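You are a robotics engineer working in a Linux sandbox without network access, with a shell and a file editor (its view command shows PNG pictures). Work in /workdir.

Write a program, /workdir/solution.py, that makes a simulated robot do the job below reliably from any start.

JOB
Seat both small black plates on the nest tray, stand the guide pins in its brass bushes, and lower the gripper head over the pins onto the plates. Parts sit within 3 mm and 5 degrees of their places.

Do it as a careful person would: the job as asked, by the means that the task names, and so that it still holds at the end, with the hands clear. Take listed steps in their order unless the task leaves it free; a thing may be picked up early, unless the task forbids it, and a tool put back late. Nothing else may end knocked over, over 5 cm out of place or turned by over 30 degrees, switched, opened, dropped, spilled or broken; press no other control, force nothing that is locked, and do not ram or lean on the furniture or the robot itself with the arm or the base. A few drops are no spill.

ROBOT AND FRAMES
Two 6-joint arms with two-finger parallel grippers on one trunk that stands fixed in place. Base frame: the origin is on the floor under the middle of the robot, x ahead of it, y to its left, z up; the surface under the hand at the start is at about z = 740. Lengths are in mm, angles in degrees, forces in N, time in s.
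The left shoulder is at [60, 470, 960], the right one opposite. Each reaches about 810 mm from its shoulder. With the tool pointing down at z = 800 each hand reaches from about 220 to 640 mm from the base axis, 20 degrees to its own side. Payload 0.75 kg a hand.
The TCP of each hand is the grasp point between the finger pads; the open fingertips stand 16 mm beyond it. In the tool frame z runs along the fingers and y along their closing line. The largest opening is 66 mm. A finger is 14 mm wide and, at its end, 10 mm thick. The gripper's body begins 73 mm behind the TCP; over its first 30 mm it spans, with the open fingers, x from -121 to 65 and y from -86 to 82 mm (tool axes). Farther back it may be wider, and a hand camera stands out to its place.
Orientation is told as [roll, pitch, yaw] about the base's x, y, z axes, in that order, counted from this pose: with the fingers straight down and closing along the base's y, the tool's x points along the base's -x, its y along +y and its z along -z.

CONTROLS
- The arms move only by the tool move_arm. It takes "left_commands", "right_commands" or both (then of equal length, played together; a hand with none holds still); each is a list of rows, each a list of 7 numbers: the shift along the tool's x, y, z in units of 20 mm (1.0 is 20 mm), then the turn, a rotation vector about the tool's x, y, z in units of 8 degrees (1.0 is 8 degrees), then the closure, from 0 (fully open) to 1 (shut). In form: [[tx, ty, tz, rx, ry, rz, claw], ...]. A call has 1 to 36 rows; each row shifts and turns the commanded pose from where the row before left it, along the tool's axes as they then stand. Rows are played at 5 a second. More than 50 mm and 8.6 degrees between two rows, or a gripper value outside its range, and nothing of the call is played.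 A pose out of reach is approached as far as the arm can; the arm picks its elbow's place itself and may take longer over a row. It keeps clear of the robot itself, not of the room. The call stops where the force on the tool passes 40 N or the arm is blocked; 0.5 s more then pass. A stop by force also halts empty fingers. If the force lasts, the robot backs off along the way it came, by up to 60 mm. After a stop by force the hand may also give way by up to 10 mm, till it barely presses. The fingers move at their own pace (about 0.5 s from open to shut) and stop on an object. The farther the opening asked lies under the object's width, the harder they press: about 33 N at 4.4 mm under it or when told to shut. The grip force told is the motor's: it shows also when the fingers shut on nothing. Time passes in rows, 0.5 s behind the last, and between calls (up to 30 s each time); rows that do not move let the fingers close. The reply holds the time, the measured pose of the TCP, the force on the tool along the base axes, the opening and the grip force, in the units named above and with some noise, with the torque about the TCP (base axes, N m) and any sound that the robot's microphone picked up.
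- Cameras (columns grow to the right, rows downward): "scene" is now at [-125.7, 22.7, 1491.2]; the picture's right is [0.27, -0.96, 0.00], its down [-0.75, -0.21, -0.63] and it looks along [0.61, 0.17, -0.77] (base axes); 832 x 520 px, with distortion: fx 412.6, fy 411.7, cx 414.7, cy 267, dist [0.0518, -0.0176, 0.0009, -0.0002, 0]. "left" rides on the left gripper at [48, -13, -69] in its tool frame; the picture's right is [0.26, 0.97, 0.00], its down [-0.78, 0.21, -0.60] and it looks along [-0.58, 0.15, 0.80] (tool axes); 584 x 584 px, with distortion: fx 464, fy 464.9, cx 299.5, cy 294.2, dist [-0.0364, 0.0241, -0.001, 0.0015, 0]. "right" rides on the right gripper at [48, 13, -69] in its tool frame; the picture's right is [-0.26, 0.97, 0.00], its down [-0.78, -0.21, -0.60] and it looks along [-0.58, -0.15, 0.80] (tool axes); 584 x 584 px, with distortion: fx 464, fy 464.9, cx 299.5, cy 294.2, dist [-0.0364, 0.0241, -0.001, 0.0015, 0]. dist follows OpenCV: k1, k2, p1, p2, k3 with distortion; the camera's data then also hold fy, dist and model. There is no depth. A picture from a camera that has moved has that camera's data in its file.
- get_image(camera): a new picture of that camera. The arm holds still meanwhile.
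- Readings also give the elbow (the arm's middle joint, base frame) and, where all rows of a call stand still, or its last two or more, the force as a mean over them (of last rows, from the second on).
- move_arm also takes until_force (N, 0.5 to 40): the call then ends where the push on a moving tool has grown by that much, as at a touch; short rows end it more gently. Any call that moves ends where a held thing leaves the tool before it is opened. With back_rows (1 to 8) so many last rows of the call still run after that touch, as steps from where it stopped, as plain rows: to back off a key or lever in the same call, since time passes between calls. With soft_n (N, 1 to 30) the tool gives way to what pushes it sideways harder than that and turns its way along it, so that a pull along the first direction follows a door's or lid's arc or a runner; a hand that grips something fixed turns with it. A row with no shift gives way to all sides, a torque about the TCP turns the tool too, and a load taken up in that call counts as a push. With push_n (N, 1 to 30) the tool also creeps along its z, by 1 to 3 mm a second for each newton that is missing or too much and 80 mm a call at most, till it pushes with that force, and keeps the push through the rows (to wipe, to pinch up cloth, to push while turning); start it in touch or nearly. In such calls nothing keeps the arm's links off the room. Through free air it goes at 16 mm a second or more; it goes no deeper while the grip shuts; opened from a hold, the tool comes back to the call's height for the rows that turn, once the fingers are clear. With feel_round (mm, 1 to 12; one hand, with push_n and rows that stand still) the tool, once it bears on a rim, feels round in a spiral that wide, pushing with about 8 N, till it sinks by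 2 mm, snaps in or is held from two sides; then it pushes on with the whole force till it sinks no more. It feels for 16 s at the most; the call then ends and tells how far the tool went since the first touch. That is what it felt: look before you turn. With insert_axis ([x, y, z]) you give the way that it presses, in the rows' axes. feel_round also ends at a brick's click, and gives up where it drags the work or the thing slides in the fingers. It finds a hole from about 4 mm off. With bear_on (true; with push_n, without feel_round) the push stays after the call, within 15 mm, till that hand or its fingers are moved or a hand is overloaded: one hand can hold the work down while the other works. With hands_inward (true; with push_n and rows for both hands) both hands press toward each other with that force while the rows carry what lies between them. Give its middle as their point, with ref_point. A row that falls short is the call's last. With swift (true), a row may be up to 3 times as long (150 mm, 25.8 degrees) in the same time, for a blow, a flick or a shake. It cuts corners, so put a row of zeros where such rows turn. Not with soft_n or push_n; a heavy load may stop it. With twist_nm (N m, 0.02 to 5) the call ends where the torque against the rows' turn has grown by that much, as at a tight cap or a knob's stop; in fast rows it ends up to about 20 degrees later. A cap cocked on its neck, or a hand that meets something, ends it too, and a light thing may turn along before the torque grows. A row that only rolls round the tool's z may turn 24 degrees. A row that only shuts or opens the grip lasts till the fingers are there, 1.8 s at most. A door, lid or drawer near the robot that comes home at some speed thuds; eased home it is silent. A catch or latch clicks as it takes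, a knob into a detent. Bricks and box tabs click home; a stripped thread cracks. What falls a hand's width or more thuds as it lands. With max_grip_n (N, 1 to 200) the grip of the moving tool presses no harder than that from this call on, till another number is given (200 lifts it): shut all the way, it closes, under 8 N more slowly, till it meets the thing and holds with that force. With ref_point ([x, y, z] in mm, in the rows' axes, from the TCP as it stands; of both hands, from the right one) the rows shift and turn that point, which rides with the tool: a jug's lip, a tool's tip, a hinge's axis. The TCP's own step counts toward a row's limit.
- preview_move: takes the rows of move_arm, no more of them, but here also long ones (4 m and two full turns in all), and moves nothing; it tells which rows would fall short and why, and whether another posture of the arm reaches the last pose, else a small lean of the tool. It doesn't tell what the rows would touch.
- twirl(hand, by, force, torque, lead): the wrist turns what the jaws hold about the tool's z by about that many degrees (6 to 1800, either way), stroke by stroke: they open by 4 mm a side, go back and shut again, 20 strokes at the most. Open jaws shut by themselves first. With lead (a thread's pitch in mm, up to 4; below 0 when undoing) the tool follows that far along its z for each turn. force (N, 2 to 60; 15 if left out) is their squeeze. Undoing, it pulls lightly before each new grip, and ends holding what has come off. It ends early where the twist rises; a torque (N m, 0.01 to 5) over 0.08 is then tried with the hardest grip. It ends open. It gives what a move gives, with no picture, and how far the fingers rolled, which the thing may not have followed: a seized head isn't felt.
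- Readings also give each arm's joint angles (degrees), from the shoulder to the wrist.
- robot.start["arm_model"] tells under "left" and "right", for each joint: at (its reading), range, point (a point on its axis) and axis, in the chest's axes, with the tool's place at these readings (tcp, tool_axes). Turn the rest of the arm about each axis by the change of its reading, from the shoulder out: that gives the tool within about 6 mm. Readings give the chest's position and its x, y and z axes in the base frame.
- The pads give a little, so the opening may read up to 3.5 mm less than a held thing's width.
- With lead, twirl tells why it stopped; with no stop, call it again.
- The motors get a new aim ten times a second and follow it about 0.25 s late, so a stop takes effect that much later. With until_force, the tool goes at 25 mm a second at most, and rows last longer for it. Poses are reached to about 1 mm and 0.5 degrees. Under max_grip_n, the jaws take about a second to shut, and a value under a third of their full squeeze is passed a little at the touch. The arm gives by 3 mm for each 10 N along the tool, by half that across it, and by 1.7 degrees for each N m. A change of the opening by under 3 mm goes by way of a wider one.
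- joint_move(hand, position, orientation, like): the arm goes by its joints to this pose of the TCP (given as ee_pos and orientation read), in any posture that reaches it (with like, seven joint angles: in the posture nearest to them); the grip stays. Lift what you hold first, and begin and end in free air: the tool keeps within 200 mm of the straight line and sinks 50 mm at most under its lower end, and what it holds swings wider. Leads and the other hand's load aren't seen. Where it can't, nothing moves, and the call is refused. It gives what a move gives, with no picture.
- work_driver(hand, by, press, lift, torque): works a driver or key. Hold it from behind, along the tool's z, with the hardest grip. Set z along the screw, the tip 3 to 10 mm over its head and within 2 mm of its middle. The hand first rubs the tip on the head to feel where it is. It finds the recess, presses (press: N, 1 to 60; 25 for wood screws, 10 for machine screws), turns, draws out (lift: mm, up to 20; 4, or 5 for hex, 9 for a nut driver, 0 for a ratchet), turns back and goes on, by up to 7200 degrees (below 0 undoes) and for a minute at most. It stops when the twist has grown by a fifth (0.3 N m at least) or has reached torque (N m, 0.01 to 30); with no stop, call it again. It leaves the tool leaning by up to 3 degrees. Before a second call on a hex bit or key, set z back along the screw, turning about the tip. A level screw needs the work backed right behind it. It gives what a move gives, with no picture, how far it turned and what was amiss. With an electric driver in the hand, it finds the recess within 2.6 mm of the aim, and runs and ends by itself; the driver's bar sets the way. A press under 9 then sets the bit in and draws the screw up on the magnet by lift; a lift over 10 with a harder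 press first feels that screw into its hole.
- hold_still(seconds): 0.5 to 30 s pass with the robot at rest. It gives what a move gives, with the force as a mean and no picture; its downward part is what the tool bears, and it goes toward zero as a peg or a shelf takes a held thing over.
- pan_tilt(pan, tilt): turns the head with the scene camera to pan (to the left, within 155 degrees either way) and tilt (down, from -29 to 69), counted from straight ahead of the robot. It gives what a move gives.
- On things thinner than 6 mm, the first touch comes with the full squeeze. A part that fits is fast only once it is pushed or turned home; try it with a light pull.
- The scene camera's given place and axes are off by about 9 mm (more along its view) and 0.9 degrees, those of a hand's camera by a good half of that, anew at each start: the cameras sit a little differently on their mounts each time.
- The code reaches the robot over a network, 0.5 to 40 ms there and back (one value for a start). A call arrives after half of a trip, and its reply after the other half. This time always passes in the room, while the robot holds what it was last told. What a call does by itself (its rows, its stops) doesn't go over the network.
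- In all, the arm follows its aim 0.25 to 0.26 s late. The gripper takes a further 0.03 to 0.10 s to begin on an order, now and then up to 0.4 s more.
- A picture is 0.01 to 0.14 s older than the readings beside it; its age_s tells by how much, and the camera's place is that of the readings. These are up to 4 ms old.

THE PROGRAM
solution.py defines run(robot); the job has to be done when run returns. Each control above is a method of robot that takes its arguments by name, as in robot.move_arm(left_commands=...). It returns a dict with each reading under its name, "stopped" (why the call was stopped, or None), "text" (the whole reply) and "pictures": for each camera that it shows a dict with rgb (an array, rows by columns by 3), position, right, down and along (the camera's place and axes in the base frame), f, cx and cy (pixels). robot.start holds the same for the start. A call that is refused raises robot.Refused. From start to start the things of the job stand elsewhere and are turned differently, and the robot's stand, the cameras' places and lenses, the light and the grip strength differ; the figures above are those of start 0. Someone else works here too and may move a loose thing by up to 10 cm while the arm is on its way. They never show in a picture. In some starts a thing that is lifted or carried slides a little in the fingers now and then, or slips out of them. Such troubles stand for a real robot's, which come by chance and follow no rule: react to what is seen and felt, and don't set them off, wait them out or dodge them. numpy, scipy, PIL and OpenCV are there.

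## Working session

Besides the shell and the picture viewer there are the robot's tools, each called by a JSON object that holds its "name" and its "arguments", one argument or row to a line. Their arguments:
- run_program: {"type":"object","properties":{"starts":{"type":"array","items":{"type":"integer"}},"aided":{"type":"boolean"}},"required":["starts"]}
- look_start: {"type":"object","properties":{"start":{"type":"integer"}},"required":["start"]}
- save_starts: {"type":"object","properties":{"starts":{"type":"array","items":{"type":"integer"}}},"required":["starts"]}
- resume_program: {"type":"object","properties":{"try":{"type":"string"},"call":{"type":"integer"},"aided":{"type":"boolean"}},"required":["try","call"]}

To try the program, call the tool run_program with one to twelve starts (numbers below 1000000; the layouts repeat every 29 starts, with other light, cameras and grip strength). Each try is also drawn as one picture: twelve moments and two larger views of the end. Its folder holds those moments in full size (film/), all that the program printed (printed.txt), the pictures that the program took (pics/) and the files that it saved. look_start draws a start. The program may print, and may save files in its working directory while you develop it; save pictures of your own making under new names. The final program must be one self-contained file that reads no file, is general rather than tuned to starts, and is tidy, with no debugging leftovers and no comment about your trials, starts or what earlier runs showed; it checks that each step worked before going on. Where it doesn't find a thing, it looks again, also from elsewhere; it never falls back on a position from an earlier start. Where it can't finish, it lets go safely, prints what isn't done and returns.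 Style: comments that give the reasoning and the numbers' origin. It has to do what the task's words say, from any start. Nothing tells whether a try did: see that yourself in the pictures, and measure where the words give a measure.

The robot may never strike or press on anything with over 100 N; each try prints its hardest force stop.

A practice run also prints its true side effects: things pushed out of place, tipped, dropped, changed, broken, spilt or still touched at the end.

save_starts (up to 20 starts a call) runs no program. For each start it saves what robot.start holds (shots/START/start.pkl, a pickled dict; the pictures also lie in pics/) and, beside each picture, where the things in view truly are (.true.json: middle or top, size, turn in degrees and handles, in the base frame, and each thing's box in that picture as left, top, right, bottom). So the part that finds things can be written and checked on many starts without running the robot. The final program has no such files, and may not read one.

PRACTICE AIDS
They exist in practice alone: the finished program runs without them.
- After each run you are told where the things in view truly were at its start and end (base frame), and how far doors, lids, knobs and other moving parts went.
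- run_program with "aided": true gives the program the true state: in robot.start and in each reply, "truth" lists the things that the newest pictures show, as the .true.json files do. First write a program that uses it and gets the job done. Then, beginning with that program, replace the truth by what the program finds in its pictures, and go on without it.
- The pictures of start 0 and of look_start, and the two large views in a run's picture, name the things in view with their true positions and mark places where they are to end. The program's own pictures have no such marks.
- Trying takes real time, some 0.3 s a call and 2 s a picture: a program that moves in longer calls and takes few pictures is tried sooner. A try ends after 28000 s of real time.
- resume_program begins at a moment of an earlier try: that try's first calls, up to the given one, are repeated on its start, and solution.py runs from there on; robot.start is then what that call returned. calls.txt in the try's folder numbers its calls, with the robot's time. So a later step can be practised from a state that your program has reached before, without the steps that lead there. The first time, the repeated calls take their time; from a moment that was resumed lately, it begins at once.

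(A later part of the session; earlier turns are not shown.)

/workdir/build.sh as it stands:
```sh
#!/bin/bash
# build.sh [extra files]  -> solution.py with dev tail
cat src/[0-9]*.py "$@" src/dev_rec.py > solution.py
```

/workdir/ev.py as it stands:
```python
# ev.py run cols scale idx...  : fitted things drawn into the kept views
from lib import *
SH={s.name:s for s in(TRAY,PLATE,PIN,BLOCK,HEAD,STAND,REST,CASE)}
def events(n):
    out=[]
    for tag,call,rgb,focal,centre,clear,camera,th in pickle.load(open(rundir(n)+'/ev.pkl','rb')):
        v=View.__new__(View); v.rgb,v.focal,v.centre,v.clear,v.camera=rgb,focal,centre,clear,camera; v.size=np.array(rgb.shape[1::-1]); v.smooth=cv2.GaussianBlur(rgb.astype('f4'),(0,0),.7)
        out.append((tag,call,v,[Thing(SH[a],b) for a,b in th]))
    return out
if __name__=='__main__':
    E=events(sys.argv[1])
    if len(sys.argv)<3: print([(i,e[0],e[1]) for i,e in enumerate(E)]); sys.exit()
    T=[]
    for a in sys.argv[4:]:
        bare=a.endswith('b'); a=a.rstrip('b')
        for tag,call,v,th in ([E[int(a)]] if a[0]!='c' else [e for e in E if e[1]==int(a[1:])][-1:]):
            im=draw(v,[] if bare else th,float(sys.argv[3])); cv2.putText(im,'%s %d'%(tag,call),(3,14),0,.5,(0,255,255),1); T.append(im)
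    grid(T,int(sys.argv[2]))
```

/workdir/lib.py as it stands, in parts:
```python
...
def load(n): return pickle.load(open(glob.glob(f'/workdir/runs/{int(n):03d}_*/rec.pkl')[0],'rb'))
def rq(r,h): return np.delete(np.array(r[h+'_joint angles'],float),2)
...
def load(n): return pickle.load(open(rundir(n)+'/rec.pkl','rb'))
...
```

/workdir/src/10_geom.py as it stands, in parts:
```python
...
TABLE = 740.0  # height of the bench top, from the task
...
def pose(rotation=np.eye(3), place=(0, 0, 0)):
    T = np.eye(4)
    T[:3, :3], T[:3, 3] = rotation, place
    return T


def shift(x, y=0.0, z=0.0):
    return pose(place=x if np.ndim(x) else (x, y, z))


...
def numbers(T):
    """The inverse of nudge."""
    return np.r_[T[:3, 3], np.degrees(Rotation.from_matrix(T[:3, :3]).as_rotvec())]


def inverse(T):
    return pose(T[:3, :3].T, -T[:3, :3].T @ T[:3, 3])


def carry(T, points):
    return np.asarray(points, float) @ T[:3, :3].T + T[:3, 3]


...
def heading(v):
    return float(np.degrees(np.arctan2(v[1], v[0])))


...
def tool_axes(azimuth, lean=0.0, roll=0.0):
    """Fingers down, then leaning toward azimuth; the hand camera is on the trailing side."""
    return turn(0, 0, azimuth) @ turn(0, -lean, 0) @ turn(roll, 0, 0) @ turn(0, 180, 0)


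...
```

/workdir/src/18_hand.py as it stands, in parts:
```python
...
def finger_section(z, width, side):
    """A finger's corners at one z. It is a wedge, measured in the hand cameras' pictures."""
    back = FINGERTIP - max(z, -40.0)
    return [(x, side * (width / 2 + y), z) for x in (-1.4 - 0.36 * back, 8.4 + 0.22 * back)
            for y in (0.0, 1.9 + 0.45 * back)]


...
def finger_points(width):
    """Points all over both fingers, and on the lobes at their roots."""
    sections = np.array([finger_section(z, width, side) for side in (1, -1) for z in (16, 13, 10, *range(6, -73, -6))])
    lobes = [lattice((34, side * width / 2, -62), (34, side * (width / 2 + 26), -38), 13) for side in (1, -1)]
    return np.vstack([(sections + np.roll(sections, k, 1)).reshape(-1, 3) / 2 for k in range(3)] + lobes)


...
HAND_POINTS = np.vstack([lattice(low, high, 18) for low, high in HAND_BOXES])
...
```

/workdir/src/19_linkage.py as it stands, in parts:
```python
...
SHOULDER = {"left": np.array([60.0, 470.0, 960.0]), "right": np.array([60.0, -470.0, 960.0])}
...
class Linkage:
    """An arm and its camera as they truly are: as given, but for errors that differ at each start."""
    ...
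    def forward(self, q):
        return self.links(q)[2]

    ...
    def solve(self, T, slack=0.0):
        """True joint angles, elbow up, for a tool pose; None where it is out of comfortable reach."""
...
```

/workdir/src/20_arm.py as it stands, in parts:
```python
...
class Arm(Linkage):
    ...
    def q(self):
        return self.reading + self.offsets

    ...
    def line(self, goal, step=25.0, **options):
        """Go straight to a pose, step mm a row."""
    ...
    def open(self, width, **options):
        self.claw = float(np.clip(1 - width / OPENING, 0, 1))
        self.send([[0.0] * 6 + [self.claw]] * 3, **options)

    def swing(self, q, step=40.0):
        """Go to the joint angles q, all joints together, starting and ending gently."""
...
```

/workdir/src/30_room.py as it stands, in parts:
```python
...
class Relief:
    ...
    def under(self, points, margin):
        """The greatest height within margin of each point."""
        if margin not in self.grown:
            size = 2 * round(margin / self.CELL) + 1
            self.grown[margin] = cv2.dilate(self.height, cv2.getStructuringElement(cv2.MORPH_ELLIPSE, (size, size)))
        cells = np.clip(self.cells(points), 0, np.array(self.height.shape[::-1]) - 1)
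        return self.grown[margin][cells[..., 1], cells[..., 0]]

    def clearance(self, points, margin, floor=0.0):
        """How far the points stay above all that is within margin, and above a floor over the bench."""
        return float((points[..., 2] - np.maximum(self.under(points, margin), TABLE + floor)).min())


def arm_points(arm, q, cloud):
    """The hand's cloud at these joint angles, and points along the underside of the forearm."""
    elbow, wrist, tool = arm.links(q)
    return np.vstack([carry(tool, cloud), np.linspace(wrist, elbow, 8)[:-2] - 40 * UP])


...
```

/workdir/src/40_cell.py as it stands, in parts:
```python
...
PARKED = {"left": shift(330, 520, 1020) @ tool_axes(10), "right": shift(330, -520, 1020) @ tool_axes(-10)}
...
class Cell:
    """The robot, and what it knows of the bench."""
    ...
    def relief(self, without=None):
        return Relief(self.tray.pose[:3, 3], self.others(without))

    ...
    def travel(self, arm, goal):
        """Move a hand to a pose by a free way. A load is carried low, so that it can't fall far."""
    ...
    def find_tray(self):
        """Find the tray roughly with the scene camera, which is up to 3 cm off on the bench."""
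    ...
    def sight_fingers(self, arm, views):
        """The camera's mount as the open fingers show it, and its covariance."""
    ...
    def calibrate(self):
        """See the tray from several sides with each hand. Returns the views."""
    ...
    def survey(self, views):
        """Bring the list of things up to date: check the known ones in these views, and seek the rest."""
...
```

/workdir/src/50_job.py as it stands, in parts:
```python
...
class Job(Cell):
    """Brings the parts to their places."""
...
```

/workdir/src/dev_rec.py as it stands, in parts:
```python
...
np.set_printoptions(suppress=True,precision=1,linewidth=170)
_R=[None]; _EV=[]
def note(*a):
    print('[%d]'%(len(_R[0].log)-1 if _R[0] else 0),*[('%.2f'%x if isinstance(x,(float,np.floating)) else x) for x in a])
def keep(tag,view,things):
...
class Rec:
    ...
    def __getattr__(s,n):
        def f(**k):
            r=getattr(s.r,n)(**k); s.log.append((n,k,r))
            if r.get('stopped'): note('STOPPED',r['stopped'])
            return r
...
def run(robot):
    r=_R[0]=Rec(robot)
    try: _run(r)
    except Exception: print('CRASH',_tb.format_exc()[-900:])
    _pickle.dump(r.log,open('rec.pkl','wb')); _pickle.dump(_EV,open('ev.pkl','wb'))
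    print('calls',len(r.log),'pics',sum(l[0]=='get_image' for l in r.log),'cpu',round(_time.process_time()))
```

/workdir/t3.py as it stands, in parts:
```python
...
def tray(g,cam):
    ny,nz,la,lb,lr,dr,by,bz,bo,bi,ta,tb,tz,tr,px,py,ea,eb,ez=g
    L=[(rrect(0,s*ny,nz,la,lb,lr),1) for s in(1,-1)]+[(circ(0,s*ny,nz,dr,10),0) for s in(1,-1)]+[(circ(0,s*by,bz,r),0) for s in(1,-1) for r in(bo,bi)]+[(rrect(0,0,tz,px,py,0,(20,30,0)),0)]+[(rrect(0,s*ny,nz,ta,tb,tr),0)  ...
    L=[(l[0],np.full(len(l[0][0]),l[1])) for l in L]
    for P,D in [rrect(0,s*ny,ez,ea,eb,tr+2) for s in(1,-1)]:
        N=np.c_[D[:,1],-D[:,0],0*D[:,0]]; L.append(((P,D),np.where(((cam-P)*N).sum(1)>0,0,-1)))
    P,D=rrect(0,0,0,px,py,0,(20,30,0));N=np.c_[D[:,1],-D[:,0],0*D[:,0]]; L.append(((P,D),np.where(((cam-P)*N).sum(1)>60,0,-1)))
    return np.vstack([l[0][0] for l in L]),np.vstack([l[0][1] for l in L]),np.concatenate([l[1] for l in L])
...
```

View /workdir/v/a.png

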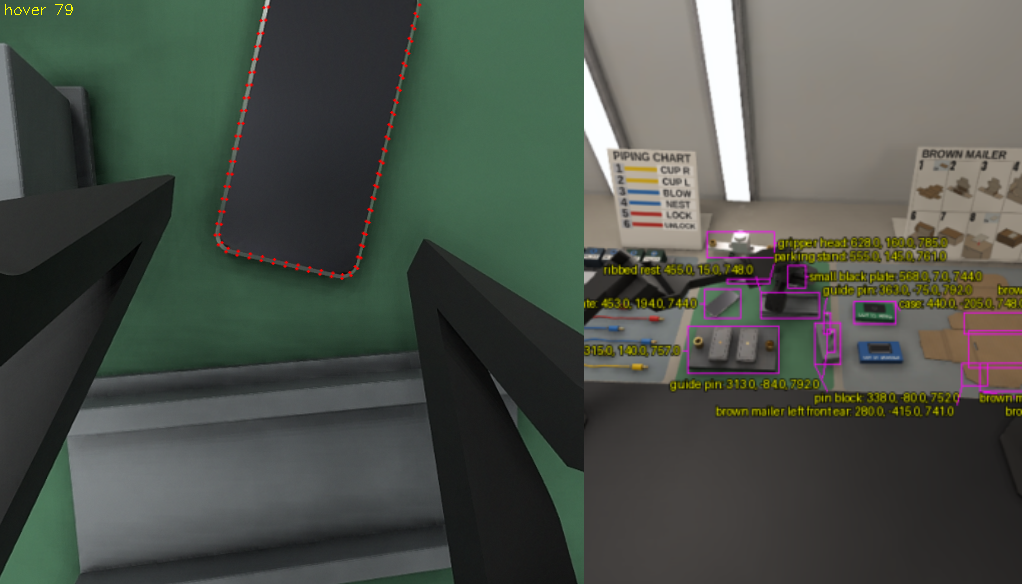

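```bash
cd /workdir; cat > t34.py <<'EOF'
from ev import *
for run,calls in(('21.4',(80,81,82,83,86)),('16.4',(81,82,83,84))):
    L=load(run); tag,call,v,th=events(run)[0]; r0=L[call-1][2]
    a=Linkage('left'); v.width=r0['left_gripper_width']; m,_=Cell.sight_fingers(None,a,[v]); print(numbers(inverse(a.mount)@m))
    fix=v.camera@inverse(m)@inverse(a.forward(rq(r0,'left')))
    for c in calls:
        T=inverse(th[0].pose)@fix@a.forward(rq(L[c][2],'left')); w=L[c][2]['left_gripper_width']
        print(run,c,[carry(T,finger_section(16,w,s)[k]) for s in(1,-1) for k in(0,)],L[c][2]['left_force'],L[c][2]['left_ft_torque'])
EOF
python t34.py
```

```text
[ 4.5   0.15 -4.44 -0.17 -0.64  0.87]
21.4 80 [array([18.77, 27.07, 22.98]), array([ 19.87, -31.01,  21.99])] [-4.9, 6.8, 1.7] [-0.1, -0.08, -0.06]
21.4 81 [array([22.11, 25.41, 14.98]), array([ 23.24, -32.67,  14.21])] [-3.3, 2.5, 0.9] [-0.03, -0.12, -0.06]
21.4 82 [array([19.49, 25.76, 18.76]), array([ 20.94, -32.32,  18.  ])] [-3.9, 4.5, 1.5] [0.02, 0.04, 0.03]
21.4 83 [array([12.87, 30.59, 11.92]), array([ 13.71, -27.09,  10.97])] [-7.0, 6.6, 5.7] [-0.16, 0.0, -0.13]
21.4 86 [array([12.51, 30.32, 12.15]), array([ 13.4 , -27.26,  10.91])] [-1.0, -2.5, 8.7] [-0.07, -0.15, 0.02]
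[ 4.65  0.06 -3.82 -0.16 -0.65  0.85]
16.4 81 [array([23.42, 25.75, 19.3 ]), array([ 24.54, -36.04,  18.8 ])] [-4.7, 5.7, 1.4] [-0.08, -0.09, -0.05]
16.4 82 [array([20.53, 27.17, 21.56]), array([ 22.07, -34.6 ,  20.76])] [-5.8, 5.6, 1.5] [-0.01, 0.03, -0.01]
16.4 83 [array([12.94, 28.77, 11.31]), array([ 14.16, -33.01,  10.29])] [-7.1, 6.4, 3.4] [-0.11, -0.06, -0.1]
16.4 84 [array([11.57, 19.54, 11.2 ]), array([ 12.46, -25.84,  10.5 ])] [-4.2, 6.0, 2.2] [-0.16, -0.02, -0.06]
```

```bash
cd /workdir; python - <<'EOF'
p='/workdir/src/dev_rec.py'; s=open(p).read()
s=s.replace("""    print('[%d]'%(len(_R[0].log)-1 if _R[0] else 0),*[('%.2f'%x if isinstance(x,(float,np.floating)) else x) for x in a])""",
"""    with open('log.txt','a') as f: print('[%d]'%(len(_R[0].log)-1 if _R[0] else 0),*[('%.2f'%x if isinstance(x,(float,np.floating)) else x) for x in a],file=f)""")
s=s.replace("note('STOPPED',r['stopped'])","note('STOPPED',r['stopped'][11:75])")
s=s.replace("except Exception: print('CRASH',_tb.format_exc()[-900:])","except Exception: note('CRASH',_tb.format_exc()); print('CRASH',_tb.format_exc()[-150:])")
s=s.replace("    _pickle.dump(r.log,","    if _CELL and _CELL[0].tray: _pickle.dump((_CELL[0].tray.pose,{s:a.errors for s,a in _CELL[0].arms.items()}),open('cal.pkl','wb'))\n    _pickle.dump(r.log,")
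s=s.replace("_R=[None]; _EV=[]","""_R=[None]; _EV=[]; _CELL=[]
_init=Cell.__init__
def _i(s,*a): _init(s,*a); _CELL.append(s)
Cell.__init__=_i""")
open(p,'w').write(s)
EOF
cat > exp_touch.py <<'EOF'

def run(robot):
    cell=Job(robot)
    for s,a in cell.arms.items(): a.swing(a.solve(PARKED[s]))
    cell.find_tray(); views=cell.calibrate(); cell.survey(views); R=cell.relief()
    for s,a in cell.arms.items():
        note(s,a.errors); a.open(20)
        for lean,flip in((0,0),(15,0),(33,0),(-15,180),(-33,180),(-15,0),(15,180)):
            best=None
            for x,y,az in itertools.product(range(-60,260,20),range(-300,200,20),(-40,40) if flip else (0,)):
                p=cell.tray.pose[:3,3]+(x,y,0); h=heading(p-SHOULDER[s]); ax=tool_axes(h+flip+az,lean); T=shift(p)@ax@shift(-3.5,0,-16); q=a.solve(shift(0,0,-8)@T)
                if q is None or a.solve(shift(0,0,40)@T) is None or q[2]<45 or q[4]<25 or R.under(p[None],24)[0]>TABLE or R.clearance(arm_points(a,q,HAND_POINTS),10)<4 or R.clearance(carry(T,finger_points(20)),12)<-5: continue
                c=np.hypot(x,y)
                if best is None or c<best[0]: best=c,T
            if best is None: continue
            T=best[1]; cell.travel(a,shift(0,0,30)@T); a.line(shift(0,0,12)@T,step=5); out=[]
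            for i in range(9):
                a.line(shift(0,0,-2.5)@a.tool); out.append('%.1f/%.0f'%(carry(a.tool,finger_points(20))[:,2].min()-TABLE,a.force[2]))
                if a.force[2]>11: break
            note(s,lean,flip,T[:2,3],' '.join(out)); a.line(shift(0,0,30)@T)
EOF
./build.sh exp_touch.py
```

```text
(no output)
```

{"name": "run_program", "arguments": {
  "starts": [4,17],
  "aided": true
}}

```text
start 4: the program ran to its end; ended at 431 s after 222 calls; force stops 0; side effects: none; picture: runs/022_start4/film.png
truly, at the start (base frame, mm): small black plate middle [453.0, 194.0, 744.0], turned 52.0 degrees; guide pin middle [313.0, -84.0, 792.0], turned -80.0 degrees; small black plate middle [568.0, 7.0, 744.0], turned -106.0 degrees; guide pin middle [363.0, -75.0, 792.0], turned -80.0 degrees; gripper head middle [628.0, 160.0, 785.0], turned 85.0 degrees; pin block middle [338.0, -80.0, 752.0], turned -80.0 degrees; case middle [320.0, -205.0, 748.0], turned -87.0 degrees; case middle [440.0, -205.0, 748.0], turned -92.0 degrees; ribbed rest middle [455.0, 15.0, 748.0], turned -90.0 degrees; nest tray middle [315.0, 140.0, 757.0], turned -90.0 degrees; brown mailer left inner wall middle [353.0, -339.0, 741.0], turned to -0.0 degrees (shut 90.0, open 0.0); blue plug middle [324.0, 351.0, 746.0], turned -90.0 degrees; red plug middle [392.0, 351.0, 746.0], turned -90.0 degrees; brown mailer left wall top middle [353.0, -370.0, 741.0], turned to -0.0 degrees (shut 90.0, open 0.0); yellow plug middle [256.0, 351.0, 746.0], turned -90.0 degrees; brown mailer left outer wall middle [353.0, -402.0, 741.0], turned to -0.0 degrees (shut 90.0, open 0.0)
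truly, at the end (base frame, mm): small black plate middle [460.0, 260.0, 744.0], turned 52.0 degrees; guide pin middle [313.0, -84.0, 792.0], turned -80.0 degrees; small black plate middle [571.0, 10.0, 744.0], turned -106.0 degrees; guide pin middle [363.0, -75.0, 792.0], turned -80.0 degrees; gripper head middle [628.0, 160.0, 785.0], turned 85.0 degrees; pin block middle [338.0, -80.0, 752.0], turned -80.0 degrees; nest tray middle [315.0, 140.0, 757.0], turned -90.0 degrees; ribbed rest middle [455.0, 15.0, 748.0], turned -90.0 degrees; case middle [320.0, -205.0, 748.0], turned -87.0 degrees; case middle [440.0, -205.0, 748.0], turned -92.0 degrees; parking stand middle [555.0, 145.0, 761.0], turned -90.0 degrees; blue plug middle [358.0, 441.0, 746.0], turned -90.0 degrees; yellow plug middle [290.0, 441.0, 746.0], turned -90.0 degrees; red plug middle [426.0, 441.0, 746.0], turned -90.0 degrees; blue plug middle [324.0, 351.0, 746.0], turned -90.0 degrees; red plug middle [392.0, 351.0, 746.0], turned -90.0 degrees
truly, parts that move: brown mailer left inner wall turns from 90 (shut) to 0 (open) degrees: -0 at the start, -0 to -0 on the way, -0 at the end; brown mailer left wall top turns from 90 (shut) to 0 (open) degrees: -0 at the start, -0 to -0 on the way, -0 at the end; brown mailer left outer wall turns from 90 (shut) to 0 (open) degrees: -0 at the start, -0 to -0 on the way, -0 at the end; brown mailer front wall turns from 90 (shut) to 0 (open) degrees: 0 at the start, 0 to 0 on the way, 0 at the end; brown mailer back wall turns from 90 (shut) to 0 (open) degrees: -0 at the start, -0 to -0 on the way, -0 at the end; brown mailer left front ear turns from 90 (shut) to 0 (open) degrees: -0 at the start, -0 to -0 on the way, -0 at the end; brown mailer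 right back ear turns from 90 (shut) to 0 (open) degrees: 0 at the start, 0 to 0 on the way, 0 at the end; brown mailer left back ear turns from 90 (shut) to 0 (open) degrees: 0 at the start, 0 to 0 on the way, 0 at the end
calls 223 pics 22 cpu 76

start 17: the program ran to its end; ended at 422 s after 219 calls; force stops 0; side effects: none; picture: runs/022_start17/film.png
truly, at the start (base frame, mm): small black plate middle [463.0, 161.0, 744.0], turned 146.0 degrees; guide pin middle [307.0, -12.0, 792.0], turned -91.0 degrees; small black plate middle [434.0, -105.0, 744.0], turned 54.0 degrees; guide pin middle [357.0, -13.0, 792.0], turned -91.0 degrees; gripper head middle [660.0, 159.0, 785.0], turned 57.0 degrees; nest tray middle [315.0, 140.0, 757.0], turned -90.0 degrees; red plug middle [392.0, 351.0, 746.0], turned -90.0 degrees; blue plug middle [324.0, 351.0, 746.0], turned -90.0 degrees; yellow plug middle [256.0, 351.0, 746.0], turned -90.0 degrees; parking stand middle [555.0, 145.0, 761.0], turned -90.0 degrees; ribbed rest middle [455.0, 15.0, 748.0], turned -90.0 degrees; pin block middle [332.0, -13.0, 752.0], turned -91.0 degrees; blue plug middle [358.0, 441.0, 746.0], turned -90.0 degrees; red plug middle [426.0, 441.0, 746.0], turned -90.0 degrees; yellow plug middle [290.0, 441.0, 746.0], turned -90.0 degrees; case middle [320.0, -205.0, 748.0], turned -87.0 degrees
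truly, at the end (base frame, mm): small black plate middle [476.0, 245.0, 744.0], turned 134.0 degrees; guide pin middle [307.0, -12.0, 792.0], turned -91.0 degrees; small black plate middle [434.0, -105.0, 744.0], turned 54.0 degrees; guide pin middle [357.0, -13.0, 792.0], turned -91.0 degrees; gripper head middle [660.0, 159.0, 785.0], turned 57.0 degrees; pin block middle [332.0, -13.0, 752.0], turned -91.0 degrees; case middle [320.0, -205.0, 748.0], turned -87.0 degrees; case middle [440.0, -205.0, 748.0], turned -92.0 degrees; ribbed rest middle [455.0, 15.0, 748.0], turned -90.0 degrees; nest tray middle [315.0, 140.0, 757.0], turned -90.0 degrees; brown mailer left inner wall middle [353.0, -339.0, 741.0], turned to -0.0 degrees (shut 90.0, open 0.0); blue plug middle [358.0, 441.0, 746.0], turned -90.0 degrees; yellow plug middle [290.0, 441.0, 746.0], turned -90.0 degrees; brown mailer left wall top middle [353.0, -370.0, 741.0], turned to -0.0 degrees (shut 90.0, open 0.0); red plug middle [426.0, 441.0, 746.0], turned -90.0 degrees; blue plug middle [324.0, 351.0, 746.0], turned -90.0 degrees
truly, parts that move: brown mailer front wall turns from 90 (shut) to 0 (open) degrees: 0 at the start, 0 to 0 on the way, 0 at the end; brown mailer back wall turns from 90 (shut) to 0 (open) degrees: -0 at the start, -0 to -0 on the way, -0 at the end; brown mailer right front ear turns from 90 (shut) to 0 (open) degrees: -0 at the start, -0 to -0 on the way, -0 at the end; brown mailer right outer wall turns from 90 (shut) to 0 (open) degrees: -0 at the start, -0 to -0 on the way, -0 at the end; brown mailer left front ear turns from 90 (shut) to 0 (open) degrees: -0 at the start, -0 to -0 on the way, -0 at the end; brown mailer left outer wall turns from 90 (shut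) to 0 (open) degrees: -0 at the start, -0 to -0 on the way, -0 at the end; brown mailer right back ear turns from 90 (shut) to 0 (open) degrees: 0 at the start, 0 to 0 on the way, 0 at the end; brown mailer left back ear turns from 90 (shut) to 0 (open) degrees: 0 at the start, 0 to 0 on the way, 0 at the end
calls 220 pics 22 cpu 73
```

```bash
cd /workdir; for s in 4 17; do echo == $s; grep -v 'found\|pin?' runs/022_start$s/log.txt | cut -c1-190; done
```

```text
== 4
[73] left [ -2.2  -0.1  -0.5   0.    0.    0.   -0.    0.    0.   -1.2  -0.4   0.8   1.    1.5 -11.9  -0.4   0.2  -0.4]
[86] left 0 0 [419.5 140.7] 11.2/2 8.7/2 6.1/2 4.0/1 1.4/1 0.5/2 -1.2/9 -1.2/11
[95] left 15 0 [416.4 143.6] 5.3/3 0.9/2 -1.0/6 -1.3/11
[106] left -15 180 [416.  150.5] 6.4/1 4.1/2 2.4/2 0.9/3 1.0/8 0.7/13
[116] left -33 180 [415.4 154.6] 9.6/3 7.4/2 4.1/2 2.7/4 2.3/15
[126] left -15 0 [422.5 138. ] 4.0/1 1.7/2 0.7/6 0.8/9 1.1/13
[137] left 15 180 [417.  142.3] 7.2/2 4.5/2 0.2/1 -1.2/7 -1.6/10 -1.3/12
[138] right [ 2.1  0.1  0.7 -0.  -0.2 -0.  -0.5 -0.1  0.7  2.5 -1.5 -3.4 -2.1 -0.   0.   0.2  0.2  0.1]
[149] right 0 0 [338.7   6.1] 10.4/2 4.6/2 -0.2/3 -0.2/8 -0.2/16
[161] right 15 0 [516.4 -77.5] 6.0/1 2.0/2 -1.0/1 -1.3/5 -0.7/8 -0.4/10 -0.5/11
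[175] right 33 0 [552.6 -40.8] 10.1/1 10.4/2 8.6/2 8.9/2 8.3/1 4.5/2 3.0/4 3.1/4 2.4/4
[184] right -15 180 [ 436.2 -104.5] 4.5/2 1.5/2 0.7/7 0.8/12
[198] right -33 180 [ 435.9 -108.6] 6.8/1 5.9/2 3.9/1 2.7/3 2.8/4 2.4/6 3.0/7 2.8/10 3.3/7
[208] right -15 0 [300.4 -10.3] 7.3/1 4.4/2 1.4/3 1.4/9 1.4/12
[221] right 15 180 [316.8   3.8] 8.4/1 5.4/1 2.3/1 -0.7/3 -0.4/9 -0.6/10 -0.4/10 -0.7/15
== 17
[72] left [-1.4  1.2 -0.8 -0.1  0.1  0.  -0.4  0.  -0.2 -0.   2.1 -2.4 -2.  -0.   2.2  0.4 -0.2  0.4]
[83] left 0 0 [413.1 181.2] 9.2/1 6.0/2 2.0/2 -0.4/3 -0.8/11 -0.8/16
[95] left 15 0 [489.8 123.9] 7.2/2 6.4/1 1.2/2 -1.1/6 -0.5/8 -0.8/10 -0.8/16
[109] left 33 0 [526.3   7.5] 10.9/2 10.5/1 9.0/2 8.0/2 7.2/2 4.9/2 2.4/2 0.4/1 -1.4/6
[120] left -15 180 [409.  190.8] 10.1/1 6.5/2 3.6/2 1.2/2 0.8/9 0.7/15
[131] left -15 0 [416.2 178.6] 10.0/2 7.6/2 4.8/2 2.2/1 1.1/3 0.9/11
[142] left 15 180 [410.6 182.7] 9.0/1 7.0/2 3.0/1 -0.4/2 -0.8/10 -1.2/14
[143] right [ 1.3 -1.2  0.7  0.   0.1 -0.  -0.7 -0.  -0.3  3.4  1.2  1.  -2.3  1.8  0.9  0.  -0.2  0. ]
[154] right 0 0 [312.3 -73.6] 8.1/2 4.4/1 0.3/4 0.7/10 0.7/15
[165] right 15 0 [330.  -77.2] 8.3/1 5.3/2 3.0/1 1.6/1 -0.3/5 0.2/12
[179] right 33 0 [526.4  19.2] 8.3/2 7.1/3 3.1/2 0.2/3 -1.1/4 -0.2/4 -1.4/3 -1.0/5 -0.4/4
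[188] right -15 180 [311.4 -84.1] 8.5/1 5.6/2 1.7/3 2.1/13
[198] right -33 180 [ 331.2 -108.2] 7.9/2 6.4/1 4.3/2 3.7/8 3.6/13
[208] right -15 0 [ 355.2 -110.8] 7.2/1 3.7/0 2.2/10 2.1/8 1.9/14
[218] right 15 180 [251.1 -96.3] 6.4/2 2.7/1 0.2/2 -0.1/11 -0.3/17
```

```bash
cd /workdir && ls && wc -l src/* && cat build.sh
```

```text
T5.pkl
T5b.pkl
__pycache__
ba.pkl
base.py
build.sh
cal8.pkl
crop.py
dev.py
ev.py
exp_band.py
exp_close.py
exp_data.py
exp_fine.py
exp_first.py
exp_hand.py
exp_lift.py
exp_noise.py
exp_survey.py
exp_touch.py
fitshape.py
grid.py
kin.py
lib.py
mont.py
pics
pv.py
runs
shots
show.py
sight.pkl
solution.py
src
start0
t1.py
t10.py
t11.py
t12.py
t13.py
t14.py
t15.py
t16.py
t17.py
t18.py
t19.py
t2.py
t20.py
t21.py
t22.py
t23.py
t24.py
t25.py
t26.py
t27.py
t28.py
t29.py
t3.py
t30.py
t31.py
t32.py
t33.py
t34.py
t4.py
t5.py
t6.py
t7.py
t8.py
t9.py
truth.pkl
v
vis0.py
   92 src/10_geom.py
  137 src/12_shapes.py
   41 src/14_things.py
  233 src/16_vision.py
   40 src/17_find.py
   47 src/18_hand.py
   73 src/19_linkage.py
  156 src/20_arm.py
  102 src/30_room.py
  136 src/35_plan.py
  216 src/40_cell.py
   87 src/50_job.py
   36 src/dev_rec.py
 1396 total
#!/bin/bash
# build.sh [extra files]  -> solution.py with dev tail
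cat src/[0-9]*.py "$@" src/dev_rec.py > solution.py
```

```bash
cd /workdir && cat src/10_geom.py src/12_shapes.py src/14_things.py
```

```text
import copy
import itertools

import cv2
import numpy as np
from scipy.optimize import least_squares
from scipy.spatial import ConvexHull
from scipy.spatial.transform import Rotation

TABLE = 740.0  # height of the bench top, from the task
UP = np.array([0.0, 0.0, 1.0])


class GiveUp(Exception):
    """The job can't be finished."""


class Mishap(Exception):
    """A step went wrong in a way that a fresh look and another try may mend."""


# ---------------------------------------------------------------- poses (4x4, mm and degrees)

def unit(v):
    return v / (np.linalg.norm(v, axis=-1, keepdims=True) + 1e-12)


def pose(rotation=np.eye(3), place=(0, 0, 0)):
    T = np.eye(4)
    T[:3, :3], T[:3, 3] = rotation, place
    return T


def shift(x, y=0.0, z=0.0):
    return pose(place=x if np.ndim(x) else (x, y, z))


def turn(x, y=0.0, z=0.0):
    """The pose of a rotation vector."""
    return pose(cv2.Rodrigues(np.radians(np.array(x if np.ndim(x) else (x, y, z), float)))[0])


def nudge(x):
    """The pose of six numbers: a shift and a rotation vector."""
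    T = turn(x[3:6])
    T[:3, 3] = x[:3]
    return T


def numbers(T):
    """The inverse of nudge."""
    return np.r_[T[:3, 3], np.degrees(Rotation.from_matrix(T[:3, :3]).as_rotvec())]


def inverse(T):
    return pose(T[:3, :3].T, -T[:3, :3].T @ T[:3, 3])


def carry(T, points):
    return np.asarray(points, float) @ T[:3, :3].T + T[:3, 3]


def angle(a, b):
    return float(np.degrees(np.arccos(np.clip(unit(a) @ unit(b), -1, 1))))


def heading(v):
    return float(np.degrees(np.arctan2(v[1], v[0])))


def gap(A, B):
    """Distance and angle between two poses."""
    d = numbers(inverse(A) @ B)
    return np.linalg.norm(d[:3]), np.linalg.norm(d[3:])


def aimed(T, axis):
    """T turned the shortest way, about its origin, so that its z runs along axis."""
    return pose(turn(unit(np.cross(T[:3, 2], axis)) * angle(T[:3, 2], axis))[:3, :3] @ T[:3, :3], T[:3, 3])


def tool_axes(azimuth, lean=0.0, roll=0.0):
    """Fingers down, then leaning toward azimuth; the hand camera is on the trailing side."""
    return turn(0, 0, azimuth) @ turn(0, -lean, 0) @ turn(roll, 0, 0) @ turn(0, 180, 0)


def about_z(a):
    return np.array([[np.cos(a), -np.sin(a), 0], [np.sin(a), np.cos(a), 0], [0, 0, 1]])


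def about_y(a):
    return np.array([[np.cos(a), 0, np.sin(a)], [0, 1, 0], [-np.sin(a), 0, np.cos(a)]])


# ---------------------------------------------------------------- shapes

class Solid:
    """A convex body. Its planes tell what lies inside it and what it hides."""
    rims = ()

    def __init__(self, corners):
        self.corners = np.array(corners, float)
        self.planes = np.unique(ConvexHull(self.corners).equations.round(5), axis=0)

    def uprights(self, eye):
        return np.zeros((0, 3))

    def hides(self, eye, points, margin):
        """Whether the body, grown by margin, stands between the eye and each point."""
        at_eye = self.planes[:, :3] @ eye + self.planes[:, 3] - margin
        rate = (points - eye) @ self.planes[:, :3].T + 1e-9
        crossing = -at_eye / rate
        enters = np.where(rate < 0, crossing, 0).max(1)
        return enters < np.where(rate > 0, crossing, 1).min(1, initial=1)


def outline(length, width, radius, spacing):
    """Points round a rectangle with rounded corners, and the direction of the line at each."""
    points, tangents = [], []
    for quarter in range(4):
        a, b = np.array((length, width)[::-1 if quarter % 2 else 1]) / 2
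        count = int(np.ceil(2 * (b - radius) / spacing))
        side = [(a, ((i + 0.5) / count * 2 - 1) * (b - radius), np.pi / 2) for i in range(count)]
        count = max(int(np.ceil(radius * np.pi / 2 / spacing)), 3) if radius else 0
        arc = [(a - radius * (1 - np.cos(w)), b - radius * (1 - np.sin(w)), w + np.pi / 2)
               for w in (np.arange(count) + 0.5) / max(count, 1) * np.pi / 2]
        R = about_z(quarter * np.pi / 2)
        points += [R @ (x, y, 0) for x, y, _ in side + arc]
        tangents += [R @ (np.cos(w), np.sin(w), 0) for _, _, w in side + arc]
    return np.array(points), np.array(tangents)


class Prism(Solid):
    """An upright box, rounded box or cylinder. rims says which of its bottom and top edges show."""

    def __init__(self, length, width, radius, bottom, top, x=0.0, y=0.0, rims="bottom top", spacing=5.0):
        self.radius = radius
        self.axes = np.array([(x + sx * (length / 2 - radius), y + sy * (width / 2 - radius), 0)
                              for sx, sy in ((1, 1), (-1, 1), (-1, -1), (1, -1))])
        arcs = [(axis, np.radians(90 * i + w)) for i, axis in enumerate(self.axes) for w in (0, 30, 60, 90)]
        super().__init__(np.unique([axis + (radius * np.cos(w), radius * np.sin(w), z)
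                                    for axis, w in arcs for z in (bottom, top)], axis=0))
        points, tangents = outline(length, width, radius, spacing)
        self.rims = [(points + (x, y, z), tangents) for name, z in (("bottom", bottom), ("top", top)) if name in rims]
        count = int((top - bottom) / spacing + 0.3)
        self.heights = bottom + (np.arange(count) + 0.5) / max(count, 1) * (top - bottom)

    def uprights(self, eye):
        """Points on the upright edges: sharp corners, or where the line of sight grazes round ones."""
        feet = list(self.axes) if not self.radius else []
        for quarter, axis in enumerate(self.axes if self.radius else []):
            away = (eye - axis)[:2]
            spread = np.degrees(np.arccos(min(self.radius / (np.linalg.norm(away) + 1e-6), 1)))
            for w in (heading(away) + spread, heading(away) - spread):
                if w % 360 // 90 == quarter:
                    feet.append(axis + about_z(np.radians(w)) @ (self.radius, 0, 0))
        return np.array([foot + UP * z for foot in feet for z in self.heights]).reshape(-1, 3)


def cylinder(diameter, bottom, top, x=0.0, y=0.0, **options):
    return Prism(diameter, diameter, diameter / 2, bottom, top, x, y, **options)


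def mark(length, width, radius, z, x=0.0, y=0.0):
    """A level outline on a surface: a bore's mouth, a change of colour or a drawn line."""
    points, tangents = outline(length, width, radius, 5.0)
    return points + (x, y, z), tangents


def segment(a, b, count):
    a, b = np.array(a, float), np.array(b, float)
    return np.linspace(a, b, count + 2)[1:-1], np.tile(unit(b - a), (count, 1))


def lattice(low, high, spacing):
    """Points that fill a box."""
    steps = [np.linspace(a, b, int(np.ceil(abs(b - a) / spacing)) + 1) for a, b in zip(low, high)]
    return np.array(list(itertools.product(*steps)))


class Shape:
    """A thing as prisms, with further edges (marks) and thin dark lines on it."""

    def __init__(self, name, solids, marks=(), lines=()):
        self.name, self.solids = name, solids
        curves = [rim for solid in solids for rim in solid.rims] + list(marks) + list(lines)
        self.points, self.tangents = (np.vstack(part) for part in zip(*curves))
        self.is_line = np.arange(len(self.points)) >= len(self.points) - sum(len(p) for p, _ in lines)
        self.corners = np.vstack([solid.corners for solid in solids])
        self.middle = (self.corners.min(0) + self.corners.max(0)) / 2
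        self.cloud = np.vstack([lattice(solid.corners.min(0), solid.corners.max(0), 9) for solid in solids])

    def distance(self, points):
        """About how far the nearest of these points is from the shape."""
        return min((points @ solid.planes[:, :3].T + solid.planes[:, 3]).max(1).min() for solid in self.solids)

    def hides(self, eye, points, margin):
        return np.any([solid.hides(eye, points, margin) for solid in self.solids], axis=0)

    def edges(self, eye):
        """The edge points that can be seen from eye, their directions, and which are on lines."""
        uprights = np.vstack([solid.uprights(eye) for solid in self.solids])
        points = np.vstack([self.points, uprights])
        tangents = np.vstack([self.tangents, np.tile(UP, (len(uprights), 1))])
        seen = ~self.hides(eye, points, -0.25)
        return points[seen], tangents[seen], np.r_[self.is_line, np.zeros(len(uprights), bool)][seen]


class Thing:
    """A shape at a pose."""

    def __init__(self, shape, T, score=0.0):
        self.shape, self.pose, self.score = shape, T, score

    @property
    def middle(self):
        return carry(self.pose, self.shape.middle)

    @property
    def corners(self):
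        return carry(self.pose, self.shape.corners)

    @property
    def cloud(self):
        return carry(self.pose, self.shape.cloud)

    def hides(self, eye, points, margin):
        back = inverse(self.pose)
        return self.shape.hides(carry(back, eye), carry(back, points), margin)


# The things of the job, measured in pictures from several sides. Each stands on its z = 0.
NEST_Y, BUSH_Y, BUSH_TOP = 32.0, 84.0, 34.0
TRAY = Shape(
    "tray",
    [Prism(114.5, 199.2, 0, 0, 13.5, rims="top", spacing=8)]
    + [Prism(89, 43.5, 5, 13.5, 28, y=y, rims="", spacing=99) for y in (-NEST_Y, NEST_Y)]
    + [Prism(85, 38.8, 4, 28, 31.3, y=y, rims="top") for y in (-NEST_Y, NEST_Y)]
    + [cylinder(20.2, 13.5, BUSH_TOP, y=y, rims="top", spacing=3) for y in (-BUSH_Y, BUSH_Y)],
    marks=[mark(5.8, 5.8, 2.9, 31.3, y=y) for y in (-NEST_Y, NEST_Y)]
    + [mark(13.6, 13.6, 6.8, BUSH_TOP, y=y) for y in (-BUSH_Y, BUSH_Y)],
    lines=[mark(75, 29, 3.5, 31.3, y=y) for y in (-NEST_Y, NEST_Y)])

# Black glass with a bright bevel. The sides mirror what is round them, so their foot doesn't show.
PLATE = Shape("plate", [Prism(92.3, 46.2, 6, 0, 6.8, rims="top", spacing=4),
                        Prism(89.8, 43.6, 4.8, 6.8, 8, rims="top", spacing=4)])
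PIN_LENGTH, PIN_FLOOR, PIN_X = 94.0, 5.0, 25.0  # and where a pin's foot stands in the block
PIN = Shape("pin", [cylinder(11.8, 1.5, PIN_LENGTH - 1.5, rims="", spacing=3)],
            marks=[mark(9.2, 9.2, 4.6, z) for z in (0, PIN_LENGTH)])
BLOCK = Shape("pin block", [Prism(100, 40, 0, 0, 25)])
# A beam with a bush at each end, two cups bolted under it, and a block with a knob on top.
BEAM_Z, GRIP_Z = 34.0, 61.0  # the beam's underside, and the block's middle
HEAD = Shape(
    "head",
    [Prism(196, 29.8, 0, BEAM_Z, 41.7, spacing=6), Prism(43.8, 39.8, 0, 41.7, 79.8), cylinder(33.7, 79.8, 90.8, rims="top")]
    + [cylinder(21, 41.7, 53.6, x, rims="top", spacing=3) for x in (-BUSH_Y, BUSH_Y)]
    + [cylinder(21.6, 0, 2.5, x, rims="bottom", spacing=3) for x in (-NEST_Y, NEST_Y)]
    + [cylinder(12, 2.5, 47, x, rims="", spacing=99) for x in (-NEST_Y, NEST_Y)]
    + [cylinder(6, 47, 53, x, rims="", spacing=99) for x in (-NEST_Y, NEST_Y)],
    marks=[mark(14.7, 14.7, 7.35, 53.6, x) for x in (-BUSH_Y, BUSH_Y)]
    + [mark(15.7, 15.7, 7.85, BEAM_Z, x) for x in (-BUSH_Y, BUSH_Y)])
# Other loose things on the bench, which the hands have to miss.
STAND = Shape("stand", [Prism(140, 48, 0, 0, 5, rims="top")] + [Prism(16, 40, 0, 5, 42, x, rims="top") for x in (-58, 58)])
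REST = Shape("rest", [Prism(150, 75, 0, 0, 4, rims="top")] + [Prism(150, 7.6, 0, 4, 16, y=y, rims="top") for y in (-28, 28)])
CASE = Shape("case", [Prism(98, 52, 0, 0, 16)])
# Where the parts belong in the tray's frame, in the order of the job.
# A plate is hollow and drops over its nest's boss onto the ledge; a pin stands on the tray's base.
PLACES = {PLATE: [shift(0, y, 28) for y in (NEST_Y, -NEST_Y)], PIN: [shift(0, y, 13.5) for y in (BUSH_Y, -BUSH_Y)],
          HEAD: [shift(0, 0, 36) @ turn(0, 0, 90)]}
WEIGHTS = {PLATE: 0.05, PIN: 0.08, HEAD: 0.44}  # kg, from the force readings
```

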